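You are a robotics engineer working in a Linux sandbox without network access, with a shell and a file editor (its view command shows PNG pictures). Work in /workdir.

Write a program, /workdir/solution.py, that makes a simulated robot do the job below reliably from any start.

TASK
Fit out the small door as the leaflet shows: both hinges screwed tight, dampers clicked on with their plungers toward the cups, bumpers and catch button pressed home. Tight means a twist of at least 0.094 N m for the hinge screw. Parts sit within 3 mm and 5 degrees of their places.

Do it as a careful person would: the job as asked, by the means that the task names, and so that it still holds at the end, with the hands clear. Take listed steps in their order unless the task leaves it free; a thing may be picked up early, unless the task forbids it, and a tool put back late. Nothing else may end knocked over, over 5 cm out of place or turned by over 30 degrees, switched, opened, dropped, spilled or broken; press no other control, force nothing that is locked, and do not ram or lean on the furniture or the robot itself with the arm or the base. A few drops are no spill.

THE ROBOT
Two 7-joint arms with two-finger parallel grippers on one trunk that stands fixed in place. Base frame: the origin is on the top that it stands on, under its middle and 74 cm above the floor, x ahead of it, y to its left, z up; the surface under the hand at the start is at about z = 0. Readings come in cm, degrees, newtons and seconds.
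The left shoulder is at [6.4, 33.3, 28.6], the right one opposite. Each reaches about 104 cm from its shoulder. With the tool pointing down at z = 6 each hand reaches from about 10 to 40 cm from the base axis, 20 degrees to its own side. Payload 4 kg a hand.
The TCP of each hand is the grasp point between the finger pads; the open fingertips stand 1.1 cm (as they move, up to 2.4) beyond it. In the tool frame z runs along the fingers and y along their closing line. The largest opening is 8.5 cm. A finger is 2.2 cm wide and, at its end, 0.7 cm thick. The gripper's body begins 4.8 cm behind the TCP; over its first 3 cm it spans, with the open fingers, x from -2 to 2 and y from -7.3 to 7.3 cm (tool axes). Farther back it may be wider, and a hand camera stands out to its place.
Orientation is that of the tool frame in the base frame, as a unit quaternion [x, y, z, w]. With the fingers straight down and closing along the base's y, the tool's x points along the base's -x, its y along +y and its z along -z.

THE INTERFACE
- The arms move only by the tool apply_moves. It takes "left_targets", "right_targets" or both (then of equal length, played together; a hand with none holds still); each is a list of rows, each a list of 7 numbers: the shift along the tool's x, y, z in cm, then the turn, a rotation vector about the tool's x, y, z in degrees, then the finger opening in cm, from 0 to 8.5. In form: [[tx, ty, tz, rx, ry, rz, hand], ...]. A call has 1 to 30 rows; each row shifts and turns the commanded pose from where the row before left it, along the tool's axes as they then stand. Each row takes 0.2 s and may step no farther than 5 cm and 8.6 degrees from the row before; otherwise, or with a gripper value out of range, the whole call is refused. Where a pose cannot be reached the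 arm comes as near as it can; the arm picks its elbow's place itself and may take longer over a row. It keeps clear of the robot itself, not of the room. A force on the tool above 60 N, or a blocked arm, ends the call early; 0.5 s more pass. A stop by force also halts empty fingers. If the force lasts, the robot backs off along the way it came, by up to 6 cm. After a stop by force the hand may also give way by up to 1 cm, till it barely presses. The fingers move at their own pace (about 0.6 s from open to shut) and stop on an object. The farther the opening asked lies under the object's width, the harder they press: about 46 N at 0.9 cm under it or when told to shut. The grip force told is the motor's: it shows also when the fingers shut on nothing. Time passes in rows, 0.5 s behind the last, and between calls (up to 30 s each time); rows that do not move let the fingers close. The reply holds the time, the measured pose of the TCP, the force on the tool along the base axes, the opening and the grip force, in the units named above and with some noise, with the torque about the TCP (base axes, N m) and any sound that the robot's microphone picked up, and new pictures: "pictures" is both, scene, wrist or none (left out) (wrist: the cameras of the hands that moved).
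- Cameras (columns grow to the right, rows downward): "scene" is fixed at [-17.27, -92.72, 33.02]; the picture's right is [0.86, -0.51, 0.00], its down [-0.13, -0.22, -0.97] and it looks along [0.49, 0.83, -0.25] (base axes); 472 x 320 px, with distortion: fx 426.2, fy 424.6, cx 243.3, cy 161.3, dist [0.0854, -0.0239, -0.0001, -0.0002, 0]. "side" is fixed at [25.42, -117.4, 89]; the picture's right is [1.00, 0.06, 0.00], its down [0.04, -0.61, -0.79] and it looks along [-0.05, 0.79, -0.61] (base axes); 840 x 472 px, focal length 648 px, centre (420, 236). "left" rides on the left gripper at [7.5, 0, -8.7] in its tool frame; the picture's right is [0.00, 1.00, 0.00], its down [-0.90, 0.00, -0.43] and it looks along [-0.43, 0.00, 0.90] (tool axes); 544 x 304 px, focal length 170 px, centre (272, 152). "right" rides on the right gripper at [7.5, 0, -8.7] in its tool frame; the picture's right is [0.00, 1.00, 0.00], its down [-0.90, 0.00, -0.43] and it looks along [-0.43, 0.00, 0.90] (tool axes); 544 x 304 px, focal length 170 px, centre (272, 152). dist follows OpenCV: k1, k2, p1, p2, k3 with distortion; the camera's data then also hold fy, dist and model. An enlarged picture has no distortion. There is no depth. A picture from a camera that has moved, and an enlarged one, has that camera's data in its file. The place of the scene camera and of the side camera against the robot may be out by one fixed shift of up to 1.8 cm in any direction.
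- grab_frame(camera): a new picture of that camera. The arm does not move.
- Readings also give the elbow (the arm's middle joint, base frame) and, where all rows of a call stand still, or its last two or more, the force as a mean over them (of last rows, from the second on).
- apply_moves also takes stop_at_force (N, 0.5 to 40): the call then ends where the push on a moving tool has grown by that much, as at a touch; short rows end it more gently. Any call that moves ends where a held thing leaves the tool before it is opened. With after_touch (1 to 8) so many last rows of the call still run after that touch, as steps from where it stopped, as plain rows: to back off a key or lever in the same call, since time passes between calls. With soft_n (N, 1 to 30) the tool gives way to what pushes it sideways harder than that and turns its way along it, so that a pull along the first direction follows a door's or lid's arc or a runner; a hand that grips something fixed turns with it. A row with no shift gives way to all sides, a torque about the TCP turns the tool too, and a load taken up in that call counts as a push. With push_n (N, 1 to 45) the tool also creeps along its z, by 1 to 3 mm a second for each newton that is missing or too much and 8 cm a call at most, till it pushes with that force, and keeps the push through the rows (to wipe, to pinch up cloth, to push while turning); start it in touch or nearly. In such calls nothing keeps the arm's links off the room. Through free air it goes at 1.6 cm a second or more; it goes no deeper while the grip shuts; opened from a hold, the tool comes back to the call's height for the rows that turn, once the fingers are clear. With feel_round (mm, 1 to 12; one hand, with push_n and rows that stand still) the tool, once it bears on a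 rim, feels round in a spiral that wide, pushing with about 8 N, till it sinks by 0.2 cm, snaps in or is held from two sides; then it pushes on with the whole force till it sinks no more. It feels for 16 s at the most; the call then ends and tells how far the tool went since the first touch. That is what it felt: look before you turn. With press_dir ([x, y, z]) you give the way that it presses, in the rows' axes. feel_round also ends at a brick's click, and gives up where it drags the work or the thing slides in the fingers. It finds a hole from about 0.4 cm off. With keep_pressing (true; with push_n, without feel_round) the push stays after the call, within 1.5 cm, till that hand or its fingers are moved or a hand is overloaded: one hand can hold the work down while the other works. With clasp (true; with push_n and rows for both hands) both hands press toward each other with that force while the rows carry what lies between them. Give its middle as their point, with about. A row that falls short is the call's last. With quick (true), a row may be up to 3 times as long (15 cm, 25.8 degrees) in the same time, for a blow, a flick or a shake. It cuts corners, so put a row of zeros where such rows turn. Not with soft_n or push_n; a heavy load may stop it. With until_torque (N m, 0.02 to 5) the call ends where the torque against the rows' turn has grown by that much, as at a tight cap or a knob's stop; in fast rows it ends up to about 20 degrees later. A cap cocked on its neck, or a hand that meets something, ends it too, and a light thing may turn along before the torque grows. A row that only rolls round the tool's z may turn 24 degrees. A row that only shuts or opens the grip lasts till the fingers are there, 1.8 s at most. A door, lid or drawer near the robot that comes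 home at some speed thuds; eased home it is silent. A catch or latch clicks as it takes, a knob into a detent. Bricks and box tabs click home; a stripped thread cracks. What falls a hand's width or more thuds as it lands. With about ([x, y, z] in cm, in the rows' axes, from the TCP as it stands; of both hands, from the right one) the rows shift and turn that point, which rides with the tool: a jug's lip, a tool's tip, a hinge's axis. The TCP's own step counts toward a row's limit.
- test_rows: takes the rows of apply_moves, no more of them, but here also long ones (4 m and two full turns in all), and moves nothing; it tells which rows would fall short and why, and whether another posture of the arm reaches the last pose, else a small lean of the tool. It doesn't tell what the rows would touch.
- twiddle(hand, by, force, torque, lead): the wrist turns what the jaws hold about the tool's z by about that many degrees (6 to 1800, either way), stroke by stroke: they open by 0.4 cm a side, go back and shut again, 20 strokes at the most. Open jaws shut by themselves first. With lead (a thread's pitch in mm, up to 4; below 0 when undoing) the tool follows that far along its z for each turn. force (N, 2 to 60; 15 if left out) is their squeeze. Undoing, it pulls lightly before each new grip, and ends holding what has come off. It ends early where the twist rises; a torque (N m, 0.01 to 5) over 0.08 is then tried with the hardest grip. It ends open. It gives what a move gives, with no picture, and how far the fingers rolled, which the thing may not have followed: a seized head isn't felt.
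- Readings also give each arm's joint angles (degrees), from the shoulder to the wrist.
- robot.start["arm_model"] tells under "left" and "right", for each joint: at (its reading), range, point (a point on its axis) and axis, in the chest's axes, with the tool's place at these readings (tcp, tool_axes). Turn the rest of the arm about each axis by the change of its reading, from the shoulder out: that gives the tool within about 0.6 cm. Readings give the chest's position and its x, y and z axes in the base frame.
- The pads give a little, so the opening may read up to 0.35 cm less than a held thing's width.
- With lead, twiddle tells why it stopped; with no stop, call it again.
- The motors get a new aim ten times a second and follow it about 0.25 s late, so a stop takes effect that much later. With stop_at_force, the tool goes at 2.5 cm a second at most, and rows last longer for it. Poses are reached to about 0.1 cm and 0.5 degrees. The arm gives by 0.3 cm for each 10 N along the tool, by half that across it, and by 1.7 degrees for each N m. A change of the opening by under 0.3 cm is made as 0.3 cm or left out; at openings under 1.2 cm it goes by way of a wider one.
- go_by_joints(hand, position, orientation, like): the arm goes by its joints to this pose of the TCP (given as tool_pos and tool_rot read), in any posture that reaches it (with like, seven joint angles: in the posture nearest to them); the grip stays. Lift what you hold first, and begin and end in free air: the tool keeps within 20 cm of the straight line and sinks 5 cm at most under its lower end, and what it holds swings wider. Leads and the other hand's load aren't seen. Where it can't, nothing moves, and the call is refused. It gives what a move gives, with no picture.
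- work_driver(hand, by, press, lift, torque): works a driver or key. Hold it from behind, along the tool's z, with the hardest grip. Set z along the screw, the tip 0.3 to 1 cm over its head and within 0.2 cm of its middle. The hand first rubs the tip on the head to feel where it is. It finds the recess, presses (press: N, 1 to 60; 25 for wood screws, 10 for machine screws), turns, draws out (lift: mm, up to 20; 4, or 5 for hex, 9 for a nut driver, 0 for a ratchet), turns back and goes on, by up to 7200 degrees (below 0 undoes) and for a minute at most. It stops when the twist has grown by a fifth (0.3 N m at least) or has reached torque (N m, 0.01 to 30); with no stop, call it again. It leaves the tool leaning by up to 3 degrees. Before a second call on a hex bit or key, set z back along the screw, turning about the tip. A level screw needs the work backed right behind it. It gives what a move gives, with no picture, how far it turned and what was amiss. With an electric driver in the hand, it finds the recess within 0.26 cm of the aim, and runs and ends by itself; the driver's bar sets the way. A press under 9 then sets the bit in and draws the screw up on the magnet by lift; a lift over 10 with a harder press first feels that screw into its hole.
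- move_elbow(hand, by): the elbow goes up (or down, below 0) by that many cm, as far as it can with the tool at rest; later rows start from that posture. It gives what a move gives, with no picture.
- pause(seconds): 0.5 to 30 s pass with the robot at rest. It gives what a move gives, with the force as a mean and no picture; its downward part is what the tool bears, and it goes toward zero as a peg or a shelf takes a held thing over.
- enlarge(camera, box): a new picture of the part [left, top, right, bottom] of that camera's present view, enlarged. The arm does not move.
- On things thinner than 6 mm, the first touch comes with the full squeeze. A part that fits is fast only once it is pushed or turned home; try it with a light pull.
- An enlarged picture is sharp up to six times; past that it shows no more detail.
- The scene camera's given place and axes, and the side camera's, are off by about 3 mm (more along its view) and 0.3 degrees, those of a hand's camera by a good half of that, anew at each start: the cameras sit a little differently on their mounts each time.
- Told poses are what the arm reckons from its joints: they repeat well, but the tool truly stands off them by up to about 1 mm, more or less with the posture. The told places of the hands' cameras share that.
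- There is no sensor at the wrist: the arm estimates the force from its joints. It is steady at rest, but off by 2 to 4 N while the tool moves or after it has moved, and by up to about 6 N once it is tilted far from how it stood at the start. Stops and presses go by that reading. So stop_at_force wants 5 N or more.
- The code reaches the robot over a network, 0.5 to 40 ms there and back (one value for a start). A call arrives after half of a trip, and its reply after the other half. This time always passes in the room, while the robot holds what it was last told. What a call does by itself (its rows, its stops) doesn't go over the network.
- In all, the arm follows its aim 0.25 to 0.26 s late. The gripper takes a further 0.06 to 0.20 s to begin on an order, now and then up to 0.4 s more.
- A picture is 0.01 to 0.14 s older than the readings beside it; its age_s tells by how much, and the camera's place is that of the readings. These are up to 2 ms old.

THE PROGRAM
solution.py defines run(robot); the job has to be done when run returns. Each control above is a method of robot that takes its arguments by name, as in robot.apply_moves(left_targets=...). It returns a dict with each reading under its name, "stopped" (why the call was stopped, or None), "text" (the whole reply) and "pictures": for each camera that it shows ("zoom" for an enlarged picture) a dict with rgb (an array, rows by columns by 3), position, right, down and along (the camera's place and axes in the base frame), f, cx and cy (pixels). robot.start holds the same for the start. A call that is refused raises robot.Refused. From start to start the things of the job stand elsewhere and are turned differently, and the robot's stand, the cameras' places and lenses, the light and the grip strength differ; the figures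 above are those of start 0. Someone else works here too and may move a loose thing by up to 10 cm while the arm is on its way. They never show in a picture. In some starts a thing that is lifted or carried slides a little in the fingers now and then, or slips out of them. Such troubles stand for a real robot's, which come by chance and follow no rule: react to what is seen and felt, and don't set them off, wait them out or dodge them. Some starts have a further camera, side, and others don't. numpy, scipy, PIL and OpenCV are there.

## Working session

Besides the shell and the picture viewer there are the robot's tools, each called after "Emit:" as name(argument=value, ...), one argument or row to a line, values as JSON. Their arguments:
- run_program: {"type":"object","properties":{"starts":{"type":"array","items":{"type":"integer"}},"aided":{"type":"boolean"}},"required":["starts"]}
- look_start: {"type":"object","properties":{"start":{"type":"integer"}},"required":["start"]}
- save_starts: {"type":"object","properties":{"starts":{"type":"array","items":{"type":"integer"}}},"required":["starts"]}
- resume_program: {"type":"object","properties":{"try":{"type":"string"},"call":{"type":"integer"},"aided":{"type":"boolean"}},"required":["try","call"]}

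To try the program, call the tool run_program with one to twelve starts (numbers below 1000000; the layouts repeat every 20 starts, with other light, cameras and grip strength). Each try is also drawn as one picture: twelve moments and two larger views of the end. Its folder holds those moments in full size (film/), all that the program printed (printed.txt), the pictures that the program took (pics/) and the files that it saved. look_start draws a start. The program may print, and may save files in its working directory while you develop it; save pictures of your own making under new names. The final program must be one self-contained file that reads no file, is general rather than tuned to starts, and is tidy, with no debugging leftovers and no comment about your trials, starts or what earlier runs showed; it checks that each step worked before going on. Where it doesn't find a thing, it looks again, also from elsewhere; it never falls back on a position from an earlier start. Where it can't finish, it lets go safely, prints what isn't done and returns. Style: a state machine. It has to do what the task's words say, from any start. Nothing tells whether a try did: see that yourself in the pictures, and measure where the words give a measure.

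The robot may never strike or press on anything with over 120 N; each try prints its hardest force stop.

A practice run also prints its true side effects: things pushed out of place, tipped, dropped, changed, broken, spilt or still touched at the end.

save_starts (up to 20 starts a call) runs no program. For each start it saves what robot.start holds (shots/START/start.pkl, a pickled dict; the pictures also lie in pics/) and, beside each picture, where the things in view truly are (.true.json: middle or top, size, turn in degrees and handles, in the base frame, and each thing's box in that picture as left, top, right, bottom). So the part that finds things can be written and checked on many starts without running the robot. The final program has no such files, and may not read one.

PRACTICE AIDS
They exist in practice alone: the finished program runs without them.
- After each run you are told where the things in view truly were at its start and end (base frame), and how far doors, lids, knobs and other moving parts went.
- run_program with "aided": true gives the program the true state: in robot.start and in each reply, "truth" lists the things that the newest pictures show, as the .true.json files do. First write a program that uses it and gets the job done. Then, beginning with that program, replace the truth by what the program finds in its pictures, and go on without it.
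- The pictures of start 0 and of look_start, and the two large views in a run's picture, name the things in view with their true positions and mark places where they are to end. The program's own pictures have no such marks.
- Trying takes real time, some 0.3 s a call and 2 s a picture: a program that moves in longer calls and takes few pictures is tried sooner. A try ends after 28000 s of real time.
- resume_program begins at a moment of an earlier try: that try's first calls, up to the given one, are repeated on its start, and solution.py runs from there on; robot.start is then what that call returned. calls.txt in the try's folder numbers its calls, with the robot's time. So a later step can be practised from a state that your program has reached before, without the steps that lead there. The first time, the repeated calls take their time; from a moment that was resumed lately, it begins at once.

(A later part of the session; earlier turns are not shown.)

```bash
cd /workdir; ls; wc -l src/*.py tools/*.py; cat src/a_core.py src/b_arm.py
```

```text
pics
runs
shots
solution.py
src
start0
tools
view
   134 src/a_core.py
   195 src/b_arm.py
   171 src/c_shapes.py
   150 src/d_eye.py
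    95 src/e_door.py
   101 src/f_fit.py
   120 src/g_find.py
    85 src/h_pegs.py
   203 src/i_room.py
    91 src/j_survey.py
    50 tools/ba.py
    58 tools/base.py
   104 tools/dbg.py
    34 tools/e1.py
    37 tools/e10.py
    26 tools/e11.py
    48 tools/e2.py
    21 tools/e3.py
    20 tools/e4.py
    39 tools/e5.py
    23 tools/e6.py
    21 tools/e7.py
    46 tools/e8.py
    32 tools/e9.py
    11 tools/grid.py
    63 tools/lv.py
    28 tools/meas.py
     9 tools/mock.py
    18 tools/truth.py
  2033 total
"""Fits out the small door: hinges, screws, dampers, bumpers and catch button.

Lengths are in cm, angles in degrees and forces in N, all in the base frame unless said otherwise.
"""
import heapq
from functools import cached_property, lru_cache
from itertools import groupby

import cv2
import numpy as np
from scipy import ndimage
from scipy.optimize import least_squares
from scipy.spatial import ConvexHull
from scipy.spatial.transform import Rotation

# ----------------------------------------------------------------------------- geometry

UP = np.array([0.0, 0.0, 1.0])
DOWN = np.diag([-1.0, 1.0, -1.0])      # fingers straight down, closing along y


def unit(v):
    v = np.asarray(v, float)
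    return v / np.maximum(np.linalg.norm(v, axis=-1, keepdims=True), 1e-9)


def turn(axis, degrees):
    """The matrix of a turn about a unit axis."""
    x, y, z = axis
    k = np.array([[0.0, -z, y], [z, 0.0, -x], [-y, x, 0.0]])
    a = np.radians(degrees)
    return np.eye(3) + np.sin(a) * k + (1.0 - np.cos(a)) * (k @ k)


def rot_x(degrees):
    return turn((1.0, 0.0, 0.0), degrees)


def rot_y(degrees):
    return turn((0.0, 1.0, 0.0), degrees)


def rot_z(degrees):
    return turn((0.0, 0.0, 1.0), degrees)


def from_vector(v):
    return turn(unit(v), np.linalg.norm(v))


def to_vector(rot):
    return np.degrees(cv2.Rodrigues(np.ascontiguousarray(rot))[0].ravel())


def swing(a, b):
    """The rotation vector of the shortest turn that takes direction a to b."""
    c = np.array([a[1] * b[2] - a[2] * b[1], a[2] * b[0] - a[0] * b[2], a[0] * b[1] - a[1] * b[0]])
    return unit(c) * np.degrees(np.arctan2(np.linalg.norm(c), np.dot(a, b)))


def wrap(degrees):
    return (degrees + 180.0) % 360.0 - 180.0


def heading(v):
    return float(np.degrees(np.arctan2(v[1], v[0])))


def level(degrees):
    """The level unit vector with this heading."""
    return rot_z(degrees)[:, 0]


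def aim(yaw, pitch=0.0):
    """A tool orientation: the camera looks toward yaw, the fingers lean that way by pitch."""
    return rot_z(yaw) @ rot_y(-pitch) @ DOWN


class Pose:
    """A place and an orientation."""

    def __init__(self, pos, rot=np.eye(3)):
        self.pos, self.rot = np.array(pos, float), np.array(rot, float)

    def __matmul__(self, other):
        return Pose(self.at(other.pos), self.rot @ other.rot)

    def inverse(self):
        return Pose(-self.rot.T @ self.pos, self.rot.T)

    def at(self, local):
        return np.asarray(local, float) @ self.rot.T + self.pos

    def local(self, points):
        return (np.asarray(points, float) - self.pos) @ self.rot

    def shifted(self, shift):
        return Pose(self.pos + shift, self.rot)

    def raised(self, height):
        return self.shifted(height * UP)

    def backed(self, distance):
        return self.shifted(-distance * self.rot[:, 2])

    def nudged(self, shift=(0.0, 0.0, 0.0), turned=(0.0, 0.0, 0.0)):
        """Shifted, and turned about its own origin, in the base's axes."""
        return Pose(self.pos + shift, from_vector(turned) @ self.rot)

    @property
    def yaw(self):
        return heading(self.rot[:, 0])


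def lean_and_yaw(rot):
    """A tool orientation as a lean (a rotation vector) and the yaw that it would have upright."""
    lean = swing(-UP, rot[:, 2])
    return lean, heading(-(from_vector(-lean) @ rot)[:, 0])


def between(a, b, extra_turns=0, stride=4.0, twist=7.5):
    """Tool poses from a (left out) to b: place, lean and yaw each change evenly."""
    (lean_a, yaw_a), (lean_b, yaw_b) = lean_and_yaw(a.rot), lean_and_yaw(b.rot)
    yaw = wrap(yaw_b - yaw_a) + 360.0 * extra_turns
    angle = np.hypot(yaw, np.linalg.norm(lean_b - lean_a)) + 0.3 * np.linalg.norm(lean_b - lean_a)
    angle += abs(yaw) * 0.1 * min(1.0, np.linalg.norm(lean_b - lean_a) / 30.0)
    count = int(np.ceil(max(np.linalg.norm(b.pos - a.pos) / stride, angle / twist, 1e-6)))
    return [Pose(a.pos + s * (b.pos - a.pos),
                 from_vector(lean_a + s * (lean_b - lean_a)) @ aim(yaw_a + s * yaw))
            for s in np.arange(1, count + 1) / count]


class Failed(Exception):
    """A step did not work."""


# ----------------------------------------------------------------------------- arms

class Kinematics:
    """The joints of one arm, to foresee what it can reach and which way its wrist must roll."""

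    def __init__(self, model, chest):
        self.rest = np.array(model["at"])
        self.low, self.high = np.array(model["range"]).T
        self.points = chest.at(model["point"])
        self.axes = np.array([unit(chest.rot @ a) for a in model["axis"]])
        axes = Rotation.from_matrix(np.array(model["tool_axes"]).T).as_matrix()
        self.tool = chest @ Pose(model["tcp"], axes)
        self.shoulder = np.r_[self.points[0, :2], self.points[1, 2]]
        self.wrist_length = np.linalg.norm(self.points[5] - self.tool.pos)
        self.senses = np.where(np.arange(7) % 2, 1.0, -np.sign(self.axes[0, 2]))
        self.upper_arm, self.forearm = np.linalg.norm(np.diff(self.points[[1, 3, 5]], axis=0), axis=1)

    def forward(self, joints):
        """The tool's pose and the Jacobian (cm and degrees, per degree)."""
        rot, shift = np.eye(3), np.zeros(3)
        points, axes = np.empty((7, 3)), np.empty((7, 3))
        for i in range(7):
            points[i], axes[i] = rot @ self.points[i] + shift, rot @ self.axes[i]
            rot = rot @ turn(self.axes[i], joints[i] - self.rest[i])
            shift = points[i] - rot @ self.points[i]
        tool = Pose(shift, rot) @ self.tool
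        return tool, np.vstack([np.radians(np.cross(axes, tool.pos - points)).T, axes.T])

    def follow(self, joints, poses, rounds=2):
        """The joints after tracking poses with the least motion, and the least room to a limit."""
        joints, room = np.array(joints, float), np.inf
        for pose in poses:
            for _ in range(rounds):
                tool, jac = self.forward(joints)
                error = np.r_[pose.pos - tool.pos, to_vector(pose.rot @ tool.rot.T)]
                step = jac.T @ np.linalg.solve(jac @ jac.T + 1e-3 * np.eye(6), error)
                joints += step * min(1.0, 40.0 / (np.abs(step).max() + 1e-9))
            room = min(room, np.min(joints - self.low), np.min(self.high - joints), 25.0 - np.abs(step).max())
        return joints, room

    def posture(self, poses):
        """The joints (with the wrist plain, and flipped over), the wrists and the elbows
        that take the tool to some poses with the elbow raised."""
        pos, rot = np.array([pose.pos for pose in poses]), np.array([pose.rot for pose in poses])
        wrist = pos - self.wrist_length * rot[:, :, 2]
        length, way = np.linalg.norm(wrist - self.shoulder, axis=1), unit(wrist - self.shoulder)
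        side = unit(np.cross(UP, way))
        along = (self.upper_arm ** 2 - self.forearm ** 2 + length ** 2) / (2.0 * length)
        out = np.sqrt(np.maximum(self.upper_arm ** 2 - along ** 2, 0.0))
        elbow = self.shoulder + along[:, None] * way + out[:, None] * np.cross(way, side)
        upper, fore = unit(elbow - self.shoulder), unit(wrist - elbow)
        pivot = unit(np.cross(fore, rot[:, :, 2]))
        pivot *= np.sign(np.sum(pivot * side, axis=1))[:, None]

        def angle(a, b, axis):
            return np.degrees(np.arctan2(np.sum(np.cross(a, b) * axis, axis=1), np.sum(a * b, axis=1)))

        joints = [angle(side, np.array([0.0, 1.0, 0.0]), UP), angle(UP, upper, side), 0.0 * length,
                  angle(upper, fore, side), angle(side, pivot, fore), angle(fore, rot[:, :, 2], pivot),
                  angle(-pivot, rot[:, :, 1], rot[:, :, 2])]
        plain = np.column_stack(joints) * self.senses
        return np.array([plain, wrap(plain * (1, 1, 1, 1, 1, -1, 1) + (0, 0, 0, 0, 180, 0, 180))]), wrist, elbow

    @staticmethod
    def easy(joints):
        return np.all(np.abs(joints) < (150.0, 120.0, 90.0, 141.5, 163.0, 110.0, 163.0), axis=-1) & (joints[..., 3] > 25.0)

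    def comfortable(self, joints):
        """Whether the wrist's joints have room left for fine work."""
        return np.all(np.abs(joints[4:]) < self.high[4:] - (8.0, 4.0, 8.0))

    def reaches(self, poses):
        """Which poses are within easy reach."""
        joints, wrist, _ = self.posture(poses)
        return self.easy(joints).any(0) & (np.linalg.norm((wrist - self.shoulder)[:, :2], axis=1) > 16.0)

    def lead(self, joints, a, b):
        """The poses from a to b with the wrist rolling the way that its limit allows,
        and the joints at their end; None where there is no such way."""
        wanted = min(4.0, np.min(np.minimum(joints - self.low, self.high - joints)) - 1.0)
        for extra in (0, -1, 1):
            poses = between(a, b, extra)
            if len(poses) < 50:
                end, room = self.follow(joints, poses)
                if room > wanted:
                    return poses, end
        return None


class Arm:
    """One arm with its newest readings and the pose that it was last told to take."""

    def __init__(self, robot, name):
        self.robot, self.name = robot, name
        start = robot.start
        chest = Pose(start["chest position"], np.array(start["chest axes"]).T)
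        self.kin = Kinematics(start["arm_model"][name], chest)
        self.reply = start
        self.opening = 8.5
        self.goal, self.free_moves = self.pose, 5

    def reading(self, key):
        return np.array(self.reply[f"{self.name}_{key}"], float)

    @property
    def pose(self):
        return Pose(self.reading("tool_pos"), Rotation.from_quat(self.reading("tool_rot")).as_matrix())

    @property
    def gap(self):
        return float(self.reading("finger_gap"))

    @property
    def force(self):
        return self.reading("ft_force")

    @property
    def joints(self):
        return self.reading("joint angles")

    def heard(self, word):
        return word in self.reply["text"].lower()

    def take(self, reply):
        """Takes the reply of a call that left the commanded pose unknown."""
        self.reply = reply
        self.goal, self.free_moves = self.pose, 0
        return reply

    def off(self, pose):
        """How far the tool is from a pose, as distance and angle."""
        step = self.pose.inverse() @ pose
        return np.linalg.norm(step.pos), np.linalg.norm(to_vector(step.rot))

    def rows(self, poses):
        rows, last = [], self.goal
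        for pose in poses:
            step = last.inverse() @ pose
            rows.append([*map(float, step.pos), *map(float, to_vector(step.rot)), self.opening])
            last = pose
        return rows

    def play(self, poses, **options):
        """Moves through poses; tells whether the last one was reached unhindered."""
        for first in range(0, len(poses), 30):
            part = poses[first:first + 30]
            self.reply = self.robot.apply_moves(**{f"{self.name}_targets": self.rows(part)}, **options)
            distance, angle = self.off(part[-1])
            if self.reply["stopped"] or "push_n" in options or distance > 0.8 or angle > 3.0:
                self.take(self.reply)
                return False
            self.goal = part[-1]
        return True

    def line(self, pose, stride=4.0, **options):
        return self.play(between(self.goal, pose, 0, stride), **options)

    def fly(self, poses, **options):
        """A move in free air. The joints stick a little, so only the mean error is taken out."""
        if not self.play(poses, **options):
            return False
        self.free_moves += 1
        error = self.goal.inverse() @ self.pose
        share = 1.0 / min(self.free_moves + 1, 8)
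        self.goal = self.goal @ Pose(share * error.pos, from_vector(share * to_vector(error.rot)))
        return True

    def hold_still(self, count=1, **options):
        return self.play([self.goal] * count, **options)

    def rest(self, seconds=0.5):
        self.reply = self.robot.pause(seconds=seconds)

    def grip(self, opening):
        self.opening = float(opening)
        self.hold_still()
        return self.gap

    def would_reach(self, poses):
        """Asks the robot whether it can follow poses."""
        some = [poses[round(k)] for k in np.linspace(0, len(poses) - 1, min(len(poses), 30))]
        return "short" not in self.robot.test_rows(**{f"{self.name}_targets": self.rows(some)})["text"]

    def swing_to(self, pose, joints):
        """Goes to a pose by the joints; tells whether it could."""
        try:
            self.reply = self.robot.go_by_joints(
                hand=self.name, position=pose.pos.tolist(), like=joints.tolist(),
                orientation=Rotation.from_matrix(pose.rot).as_quat().tolist())
        except self.robot.Refused:
            return False
        self.take(self.reply)
        return self.off(pose)[0] < 1.0
```

```bash
cd /workdir; cat src/c_shapes.py src/d_eye.py src/f_fit.py
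```

```text
# ----------------------------------------------------------------------------- shapes

def corners(xs, ys, zs):
    return np.array([[x, y, z] for x in xs for y in ys for z in zs], float)


def ring(x, y, z, radius, count):
    """Points round a level circle, and its directions there."""
    angles = np.arange(count) * 2.0 * np.pi / count
    cos, sin, zero = np.cos(angles), np.sin(angles), np.zeros(count)
    return np.column_stack([x + radius * cos, y + radius * sin, z + zero]), np.column_stack([-sin, cos, zero])


def stretch(a, b, step):
    """Points along a straight edge, and its direction there."""
    count = max(1, round(np.linalg.norm(b - a) / step))
    return a + np.outer((np.arange(count) + 0.5) / count, b - a), np.tile(unit(b - a), (count, 1))


class Solid:
    """A shape made of boxes (xs, ys, zs) and round pieces (x, y, z, radius, higher z, radius),
    with circles (x, y, z, radius) marked on it. Its edges are sampled a step apart."""

    def __init__(self, boxes=(), rounds=(), circles=(), step=0.15):
        self.rounds, self.step = rounds, step
        self.blocks = [corners(*box) for box in boxes]
        edges = [stretch(block[i], block[i | bit], step)
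                 for block in self.blocks for i in range(8) for bit in (1, 2, 4) if not i & bit]
        circles = set(circles)
        for x, y, z0, r0, z1, r1 in rounds:
            self.blocks.append(np.vstack([ring(x, y, z0, r0, 16)[0], ring(x, y, z1, r1, 16)[0]]))
            circles |= {(x, y, z0, r0), (x, y, z1, r1)}
        edges += [ring(*circle, max(10, int(6.3 * circle[3] / step))) for circle in sorted(circles)]
        self.points, self.tangents = (np.vstack(column) for column in zip(*edges))
        faces = [np.unique(ConvexHull(block).equations.round(6), axis=0) for block in self.blocks]
        self.first_faces = np.cumsum([0] + [len(f) for f in faces[:-1]])
        self.normals, self.offsets = np.vstack(faces)[:, :3], -np.vstack(faces)[:, 3] - 0.005
        self.corners = np.vstack(self.blocks)
        self.middles = np.array([(block.max(0) + block.min(0)) / 2 for block in self.blocks])
        self.halves = np.array([np.ptp(block, axis=0) / 2 for block in self.blocks])

    def entry(self, eye, points):
        """The share of the way from an eye to each point at which the shape is met; inf if never."""
        toward = (points - eye) @ self.normals.T + 1e-12
        share = (self.offsets - self.normals @ eye) / toward
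        enter = np.maximum.reduceat(np.where(toward < 0, share, -np.inf), self.first_faces, axis=1)
        leave = np.minimum.reduceat(np.where(toward > 0, share, np.inf), self.first_faces, axis=1)
        return np.where((enter < leave) & (leave > 0), enter, np.inf).min(1)

    def edges(self, eye):
        """The edge points that an eye sees, their directions, the direction across each
        edge, and whether that leads out of the outline (1), into it (-1) or neither (0)."""
        edges = [(self.points, self.tangents)]
        for x, y, z0, r0, z1, r1 in self.rounds:
            away, slope = eye[:2] - (x, y), (r1 - r0) / (z1 - z0)
            cosine = (r0 + slope * (eye[2] - z0)) / max(np.linalg.norm(away), 1e-6)
            for sign in (-1.0, 1.0) if abs(cosine) < 1.0 else ():
                out = level(heading(away) + sign * np.degrees(np.arccos(cosine)))
                edges.append(stretch(r0 * out + (x, y, z0), r1 * out + (x, y, z1), 0.7 * self.step))
        points, tangents = (np.vstack(column) for column in zip(*edges))
        across = np.cross(tangents, unit(points - eye))
        seen = (self.entry(eye, points) > 1.0 - 0.04 / np.linalg.norm(eye)) & (np.linalg.norm(across, axis=1) > 0.3)
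        points, tangents, across = points[seen], tangents[seen], unit(across[seen])
        inner, outer = (np.isfinite(self.entry(eye, points + s * 0.4 * self.step * across)) for s in (-1, 1))
        return points, tangents, across, inner.astype(float) - outer


class Body:
    """A shape at a pose."""

    def __init__(self, solid, pose):
        self.solid, self.pose = solid, pose

    @property
    def blocks(self):
        return [self.pose.at(block) for block in self.solid.blocks]

    def hides(self, eye, points):
        return self.solid.entry(self.pose.local(eye), self.pose.local(points)) < 1.0


def span(half):
    return -half, half


def fingertip(gap):
    """How far the fingertips stand beyond the TCP at an opening."""
    return 2.4 - 5.715 + np.sqrt(5.715 ** 2 - (gap / 2.0 - 0.55) ** 2)


PAD = 1.1                 # half the width of a finger's pad
PAD_THICKNESS = 0.75


@lru_cache(maxsize=None)
def fingers(gap):
    """The pads, the links behind them and the palm, in the tool frame."""
    tip, half = fingertip(gap), gap / 2.0
    boxes = []
    for x, inner, outer, low, high in ((PAD, 0.0, PAD_THICKNESS, 0.0, 3.8), (0.8, 0.7, 1.5, 0.55, 4.0),
                                       (2.0, 0.0, 3.2, 3.7, 5.4), (2.0, 0.0, 4.7 - 0.4 * half, 5.4, tip + 7.0)):
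        boxes += [(span(x), (s * (half + inner), s * (half + outer)), (tip - high, tip - low)) for s in (-1, 1)]
    return Solid(boxes + [(span(2.0), span(max(6.4, half + 3.0)), (-8.5, -5.8))], step=5.0)


# The door: the origin is the middle of its top face, the cups lie toward -y.
DOOR_TOP = 1.9
HINGE_SEATS = np.array([[-8.5, -8.1, 0.0], [8.5, -8.1, 0.0]])       # between each hinge's screw holes
CUPS = np.array([[-8.5, -9.05, 0.0], [8.5, -9.05, 0.0]])
SCREW_HOLES = np.array([[-10.9, -8.1, 0.0], [-6.1, -8.1, 0.0], [6.1, -8.1, 0.0], [10.9, -8.1, 0.0]])
BUMPER_HOLES = np.array([[-12.5, 9.3, 0.0], [12.5, 9.3, 0.0]])
BUTTON_HOLE = np.array([0.0, 9.3, 0.0])
DOOR_HOLES = np.vstack([SCREW_HOLES, BUMPER_HOLES, BUTTON_HOLE])
HOLE_RADIUS = 0.24
DOOR = Solid([(span(15.0), span(11.3), (-DOOR_TOP, 0.0))], step=0.8)

# The boards that the parts come on, and the block with the screwdrivers: the origin is on top.
BOARD_TOP, RAIL_TOP = 2.2, 3.4
SCREW_BOARD = Solid([(span(5.5), span(8.5), (-BOARD_TOP, 0.0))], step=0.5)
HINGE_BOARD = Solid([(span(11.0), span(8.5), (-BOARD_TOP, 0.0))], step=0.5)
BLOCK_TOP = 7.0
BLOCK = Solid([(span(3.5), span(9.5), (-BLOCK_TOP, 0.0))], step=0.5)

# The leaflet: the origin is the middle of its foot; it leans back toward x.
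LEAFLET = Solid([((0.0, 0.3), span(21.0), (0.0, 32.5))], step=1.0)
LEAFLET_LEAN = 35.5
LEAFLET_ZONE = Solid([((-0.5, 8.0), span(26.0), (-2.0, 33.0))], step=100.0)

# The screwdrivers: the origin is on top of the handle; the electric one's bar lies along x.
DRIVER_TOP, DRIVER_LENGTH = 22.6, 22.0
DRIVER = Solid([(span(2.1), span(2.1), (-13.4, 0.0))], step=0.4)
HAND_DRIVER_TOP = 19.6
HAND_DRIVER = Solid(rounds=[(0.0, 0.0, -10.0, 1.2, 0.0, 1.5)], step=0.4)

# A hinge: the origin is on top of its flange, between the screw holes; x runs along its arm.
FLANGE = 0.25
FLANGE_HOLES = np.array([[0.0, -2.4, 0.0], [0.0, 2.4, 0.0]])
ARM_TOP = 1.53
HINGE = Solid([((1.45, 7.9), span(0.75), (0.2, ARM_TOP)),
               (span(0.91), (1.55, 3.11), (-FLANGE, 0.0)), (span(0.91), (-3.11, -1.55), (-FLANGE, 0.0))],
              [(0.95, 0.0, -FLANGE, 1.85, 0.0, 1.85), (0.95, 0.0, -1.38, 1.72, -FLANGE, 1.72)],
              [(0.95, 0.0, 0.0, 1.55), (0.0, -2.4, 0.0, 0.3), (0.0, 2.4, 0.0, 0.3)], step=0.25)

# A damper: the origin is on top of its body; x runs toward the plunger.
DAMPER = Solid([(span(1.6), span(1.1), (-1.2, 0.0)), ((1.6, 2.8), span(0.7), (-0.95, -0.2)),
                (span(1.4), (0.8, 1.1), (-2.0, -1.2)), (span(1.4), (-1.1, -0.8), (-2.0, -1.2))], step=0.2)


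class Peg:
    """A screw, bumper or button. Its origin is the middle of its head, and its stem runs along -z.
    It lies at one of some tilts (rests), or stands in its board with the origin so high above it."""

    def __init__(self, name, radius, head, crown, stem, rests, stands):
        self.name, self.radius, self.head, self.rests, self.stands = name, radius, head, rests, stands
        self.top, self.tip = head / 2 + crown[0], head / 2 + stem
        rounds = [(0.0, 0.0, -head / 2, radius, head / 2, radius), (0.0, 0.0, head / 2, radius, self.top, crown[1])]
        self.solid = Solid(rounds=[(0.0, 0.0, -self.tip, 0.25, -head / 2, 0.25)] + rounds, step=0.1)
        self.cap = Solid(rounds=[(0.0, 0.0, -stands, 0.25, -head / 2, 0.25)] + rounds, step=0.1)

    def lying(self, place, tilt, yaw):
        """Its pose on a surface: tilted from upright, with the stem toward yaw."""
        rot = rot_z(yaw) @ rot_y(-tilt)
        return Pose(place - UP * (self.solid.corners @ rot[2]).min(), rot)


SCREW = Peg("screw", 0.45, 0.28, (0.2, 0.28), 1.3, (80.0, 180.0), 0.66)
BUMPER = Peg("bumper", 0.6, 0.56, (0.14, 0.48), 0.9, (90.0, 67.0, 180.0), 0.48)
BUTTON = Peg("catch button", 0.9, 0.5, (0.1, 0.8), 0.9, (52.0, 90.0, 180.0), 0.45)
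PEGS = (SCREW, BUMPER, BUTTON)


# ----------------------------------------------------------------------------- the hand and its camera

CAMERA = Pose([7.5, 0.0, -8.7], np.array([[0.0, 1.0, 0.0], [-0.9027, 0.0, -0.4303], [-0.4303, 0.0, 0.9027]]).T)


class View:
    """A picture of a hand's camera."""

    def __init__(self, picture, mount, white, gap):
        self.rgb, self.white = np.float32(picture["rgb"]), white
        self.told = Pose(picture["position"], np.column_stack([picture[k] for k in ("right", "down", "along")]))
        self.camera = self.told @ mount
        self.tool = self.told @ CAMERA.inverse()
        self.f = picture["f"]
        self.centre = np.array([picture["cx"], picture["cy"]]) - 0.5
        self.gap = gap

    def pixels(self, points):
        local = self.camera.local(points)
        return self.centre + self.f * local[..., :2] / np.maximum(local[..., 2:], 1e-3)

    def rays(self, pixels):
        flat = (np.asarray(pixels, float) - self.centre) / self.f
        return np.concatenate([flat, np.ones(flat.shape[:-1] + (1,))], -1) @ self.camera.rot.T

    def on_plane(self, pixels, height):
        rays = self.rays(pixels)
        return self.camera.pos + rays * (height - self.camera.pos[2]) / rays[..., 2:]

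    def scale(self, point):
        """Pixels to a cm at a point."""
        return self.f / self.camera.local(point)[2]

    def cover(self, blocks, grow=0):
        """Where convex blocks appear in the picture."""
        mask = np.zeros(self.rgb.shape[:2], np.uint8)
        for block in blocks:
            hull = cv2.convexHull(np.clip(self.pixels(block) * 16, -3e5, 3e5).astype(np.int32))
            cv2.fillConvexPoly(mask, hull, 1, shift=4)
        return cv2.dilate(mask, disc(grow)) > 0 if grow else mask > 0

    @property
    def fingers(self):
        return Body(fingers(round(self.gap, 1)), self.tool)

    @cached_property
    def unhidden(self):
        """Where the hand's own fingers are not in the way."""
        return ~self.cover(self.fingers.blocks, int(0.012 * self.f))

    @cached_property
    def tones(self):
        """Logarithms of the brightness, of red against blue, and of green against both."""
        red, green, blue = cv2.split(np.log(cv2.GaussianBlur(self.rgb, (0, 0), 0.6) + 5.0))
        return cv2.merge([(red + green + blue) / 3.0, red - blue - self.white[0],
                          green - (red + blue) / 2.0 - self.white[1]])


def disc(radius):
    size = 2 * int(round(radius)) + 1
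    return cv2.getStructuringElement(cv2.MORPH_ELLIPSE, (size, size))


class Plan:
    """A view laid onto a level plane: columns run along the base's x, rows along its y."""

    def __init__(self, view, height, centre, reach, step):
        self.view, self.height, self.step = view, height, step
        reach = np.broadcast_to(reach, 2)
        self.corner = np.asarray(centre, float)[:2] - reach
        columns, rows = (2 * reach / step).astype(int) + 1
        rot, offset = view.camera.rot, np.r_[self.corner, height] - view.camera.pos
        lens = np.array([[view.f, 0, view.centre[0]], [0, view.f, view.centre[1]], [0, 0, 1]])
        self.warp = lens @ np.column_stack([step * rot[0], step * rot[1], offset @ rot])
        self.size = (int(columns), int(rows))
        self.rgb = self.lay(view.rgb, cv2.BORDER_REPLICATE)
        depth = np.add.outer(self.warp[2, 1] * np.arange(rows), self.warp[2, 0] * np.arange(columns))
        self.seen = (self.lay(view.unhidden.astype(np.float32)) > 0.99) & (depth + self.warp[2, 2] > 0)

    def lay(self, image, border=cv2.BORDER_CONSTANT):
        flags = cv2.INTER_LINEAR | cv2.WARP_INVERSE_MAP
        return cv2.warpPerspective(image, self.warp, self.size, flags=flags, borderMode=border)

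    def cover(self, blocks):
        """Where convex blocks appear in the plan."""
        mask = np.zeros(self.size[::-1], np.uint8)
        for block in blocks:
            eye = self.view.camera.pos
            flat = eye[:2] + (block[:, :2] - eye[:2]) * (eye[2] - self.height) / np.maximum(eye[2] - block[:, 2:], 0.5)
            hull = cv2.convexHull(np.int32((flat - self.corner) / self.step * 16))
            cv2.fillConvexPoly(mask, hull, 1, shift=4)
        return mask > 0

    def point(self, column, row):
        return np.r_[self.corner + self.step * np.array([column, row]), self.height]


def piece_together(tiles, axis):
    """Joins pictures along an axis, with their exposures evened out."""
    for k in range(1, len(tiles)):
        ours, theirs = np.take(tiles[k], 1, axis), np.take(tiles[k - 1], -2, axis)
        tiles[k] = tiles[k] * np.float32(np.median((theirs + 1.0) / (ours + 1.0)))
    return np.concatenate(tiles, axis)


class Eye:
    """A hand's camera, with the error of its mount and its colour cast once they are known."""

    SIZE = np.array([544.0, 304.0])

    def __init__(self, arm):
        self.arm = arm
        self.focal = arm.robot.start["pictures"][arm.name]["f"]
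        self.mount, self.white = Pose(np.zeros(3)), np.zeros(2, np.float32)

    @staticmethod
    def station(point, distance, rot, above=15.0):
        """The tool pose that sees a point from a distance, so many degrees above the picture's middle."""
        ray = rot @ CAMERA.rot @ rot_x(above)[:, 2]
        return Pose(np.asarray(point) - distance * ray - rot @ CAMERA.pos, rot)

    def look(self, points, margin=0.0, density=0.0):
        """A view enlarged to hold some points and a margin; it is pieced together where it takes
        several pictures to give so many pixels to a cm."""
        local = (self.arm.pose @ CAMERA @ self.mount).local(np.atleast_2d(points))
        depth = np.maximum(local[:, 2:], 1.0)
        pixels = self.SIZE / 2 + self.focal * local[:, :2] / depth
        low = np.clip((pixels - self.focal * margin / depth).min(0), 0, self.SIZE - 2)
        high = np.clip((pixels + self.focal * margin / depth).max(0), low + 1, self.SIZE)
        zoom = np.clip(max(np.min(self.SIZE / (high - low)), density * np.median(depth) / self.focal), 1.01, 6.0)
        tiles = np.clip(np.ceil((high - low) * zoom / self.SIZE - 0.1), 1, np.floor(zoom)).astype(int)
        tile = self.SIZE / zoom
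        low = np.clip((low + high - tiles * tile) / 2, 0, self.SIZE - tiles * tile)
        first, rows = None, []
        for row in range(tiles[1]):
            rows.append([])
            for column in range(tiles[0]):
                corner = low + tile * (column, row)
                box = [float(v) for v in (*corner, *np.minimum(corner + tile, self.SIZE))]
                picture = self.arm.robot.enlarge(camera=self.arm.name, box=box)["pictures"]["zoom"]
                first = first or picture
                scale = first["f"] / picture["f"]
                shift = [first[k] - scale * picture[k] for k in ("cx", "cy")] - self.SIZE * (column, row)
                warp = np.column_stack([scale * np.eye(2), shift])
                rows[-1].append(cv2.warpAffine(np.float32(picture["rgb"]), warp, (544, 304),
                                               borderMode=cv2.BORDER_REPLICATE))
        return View({**first, "rgb": piece_together([piece_together(row, 1) for row in rows], 0)},
                    self.mount, self.white, self.arm.gap)


# ----------------------------------------------------------------------------- fitting shapes to pictures

def ramp(values, low, high):
    """-1 at low and beyond, 1 at high and beyond."""
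    return np.clip((2.0 * values - low - high) / (high - low), -1.0, 1.0).astype(np.float32)


def blur(image, sigma):
    return cv2.GaussianBlur(image, (0, 0), max(sigma, 0.3))


def match(plan, evidence, solid, poses, band=0.0):
    """Slides a shape's outline over a plan of evidence (1: thing, -1: no thing, 0: unknown), for
    each of some poses. Gives (evidence inside less that in a band round it, in cm2, pose), best first."""
    found = []
    for pose in poses:
        inside = np.float32(plan.cover(Body(solid, pose).blocks))
        pattern = 2.0 * inside - cv2.dilate(inside, disc(band / plan.step)) if band else inside
        left, top, width, tall = cv2.boundingRect(np.uint8(pattern != 0))
        if width:
            scores = cv2.filter2D(evidence, -1, pattern[top:top + tall, left:left + width],
                                  borderType=cv2.BORDER_CONSTANT)
            _, score, _, (column, row) = cv2.minMaxLoc(scores)
            shift = plan.step * np.array([column - width // 2 - left, row - tall // 2 - top, 0.0])
            found.append((score * plan.step ** 2, pose.shifted(shift)))
    return sorted(found, key=lambda entry: -entry[0])


class Sight:
    """A view for a fit: what is evidence of the thing in it, and which bodies may hide the thing."""

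    def __init__(self, view, evidence=None, hiders=(), edge_weight=1.0):
        self.view, self.hiders, self.edge_weight = view, [view.fingers, *hiders], edge_weight
        self.layers = np.dstack([view.tones[..., :2], view.tones[..., 0] * 0.0 if evidence is None else evidence])

    def probe(self, solid, pose, reach, pitch):
        """The shape's visible edge points, the directions across them, and how much the
        picture looks like an edge when each is shifted across, by pitch after pitch up to reach."""
        view, eye = self.view, self.view.camera.pos
        points, tangents, across, side = solid.edges(pose.local(eye))
        world, outward = pose.at(points), across @ pose.rot.T
        pixels = view.pixels(world)
        seen = np.all((pixels > 2) & (pixels < np.array(view.rgb.shape[1::-1]) - 3), axis=1)
        for body in self.hiders:
            for offset in (-0.05, 0.05):
                seen &= ~body.hides(eye, world + offset * outward)
        shifts = pitch * np.arange(-int(reach / pitch) - 1, int(reach / pitch) + 2)
        if not seen.any():
            return points[seen], outward[seen], np.zeros((0, len(shifts)), np.float32)
        world, outward, pixels = world[seen], outward[seen], pixels[seen]
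        normal = (view.pixels(world + 0.01 * outward) - pixels) / 0.01
        along = (view.pixels(world + 0.01 * tangents[seen] @ pose.rot.T) - pixels) / 0.01
        lines = pixels[:, None] + normal[:, None] * shifts[:, None]
        profiles = sum(cv2.remap(self.layers, np.float32(lines + s * solid.step * along[:, None]), None,
                                 cv2.INTER_LINEAR, borderMode=cv2.BORDER_REPLICATE) for s in (-0.4, -0.13, 0.13, 0.4)) / 4
        sigma = max(0.9 / view.scale(world[0]), 0.018) / pitch
        slopes = 2.5 * sigma * ndimage.gaussian_filter1d(profiles[..., :2], sigma, axis=1, order=1)
        strength = slopes[..., 0] ** 2 + slopes[..., 1] ** 2
        peak = ndimage.maximum_filter1d(strength, 2 * int(2.5 * sigma) + 1, axis=1)
        edge = (strength / (peak + 1e-9)) ** 2 * strength / (strength + 0.1 ** 2)
        wide = max(sigma, 0.05 / pitch, 0.2 * reach / pitch)
        step = -1.25 * wide * ndimage.gaussian_filter1d(profiles[..., 2], wide, axis=1, order=1)
        return points[seen], outward, self.edge_weight * edge + side[seen, None] * step


def fit(solid, place, spread, sights, pull=0.0):
    """The pose place(x) at which a shape's edges lie best on those in the pictures, and how well they do.
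    Each x is sought within its spread round 0, to which it is drawn by pull."""
    spread, chance = np.array(spread, float), np.random.default_rng(0)
    x, score = np.zeros(len(spread)), 0.0
    for share in (1.0, 0.35, 0.12):
        pose = place(x)
        moved = [place(x + 0.01 * share * spread * one) for one in np.eye(len(x))]
        sweep = np.sqrt(sum(np.max(np.sum((m.at(solid.corners) - pose.at(solid.corners)) ** 2, 1)) for m in moved)) / 0.01
        pitch = max(0.7 / max(sight.view.scale(pose.pos) for sight in sights), 0.012, sweep / 70)
        reach = sweep + 8 * pitch
        points, outward, table = (np.vstack(column) for column in
                                  zip(*(sight.probe(solid, pose, reach, pitch) for sight in sights)))
        if len(points) < 8:
            return pose, 0.0
        gains = np.array([np.sum((m.at(points) - pose.at(points)) * outward, 1) for m in moved]) / (0.01 * pitch)
        middle, rows = table.shape[1] // 2, table.shape[1] * np.arange(len(points))
        best, width = np.zeros(len(x)), np.full(len(x), 0.55)
        for count in (150 * len(x), 200, 150, 100):
            smooth = ndimage.gaussian_filter1d(table, max(0.5, 0.12 * np.median(np.abs(gains.T) @ width)), axis=1).ravel()
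            trials = np.clip(best + width * chance.standard_normal((count, len(x))), -1.0, 1.0)
            trials[0] = best
            where = np.clip(trials @ gains + middle, 0, 2 * middle - 1.001)
            index, part = where.astype(int) + rows, where % 1.0
            scores = np.mean(smooth[index] * (1 - part) + smooth[index + 1] * part, axis=1)
            order = np.argsort(pull * np.sum((x / spread + share * trials) ** 2, 1) - scores)
            best, width, score = trials[order[:3]].mean(0), 0.3 * width + 0.5 * trials[order[:12]].std(0), scores[order[0]]
        x = x + share * spread * best
    return place(x), float(score)


def slide(pose):
    """Poses shifted by x[0], x[1] and turned by x[2] on the level."""
    return lambda x: pose.nudged((x[0], x[1], 0.0), (0.0, 0.0, x[2]))
```

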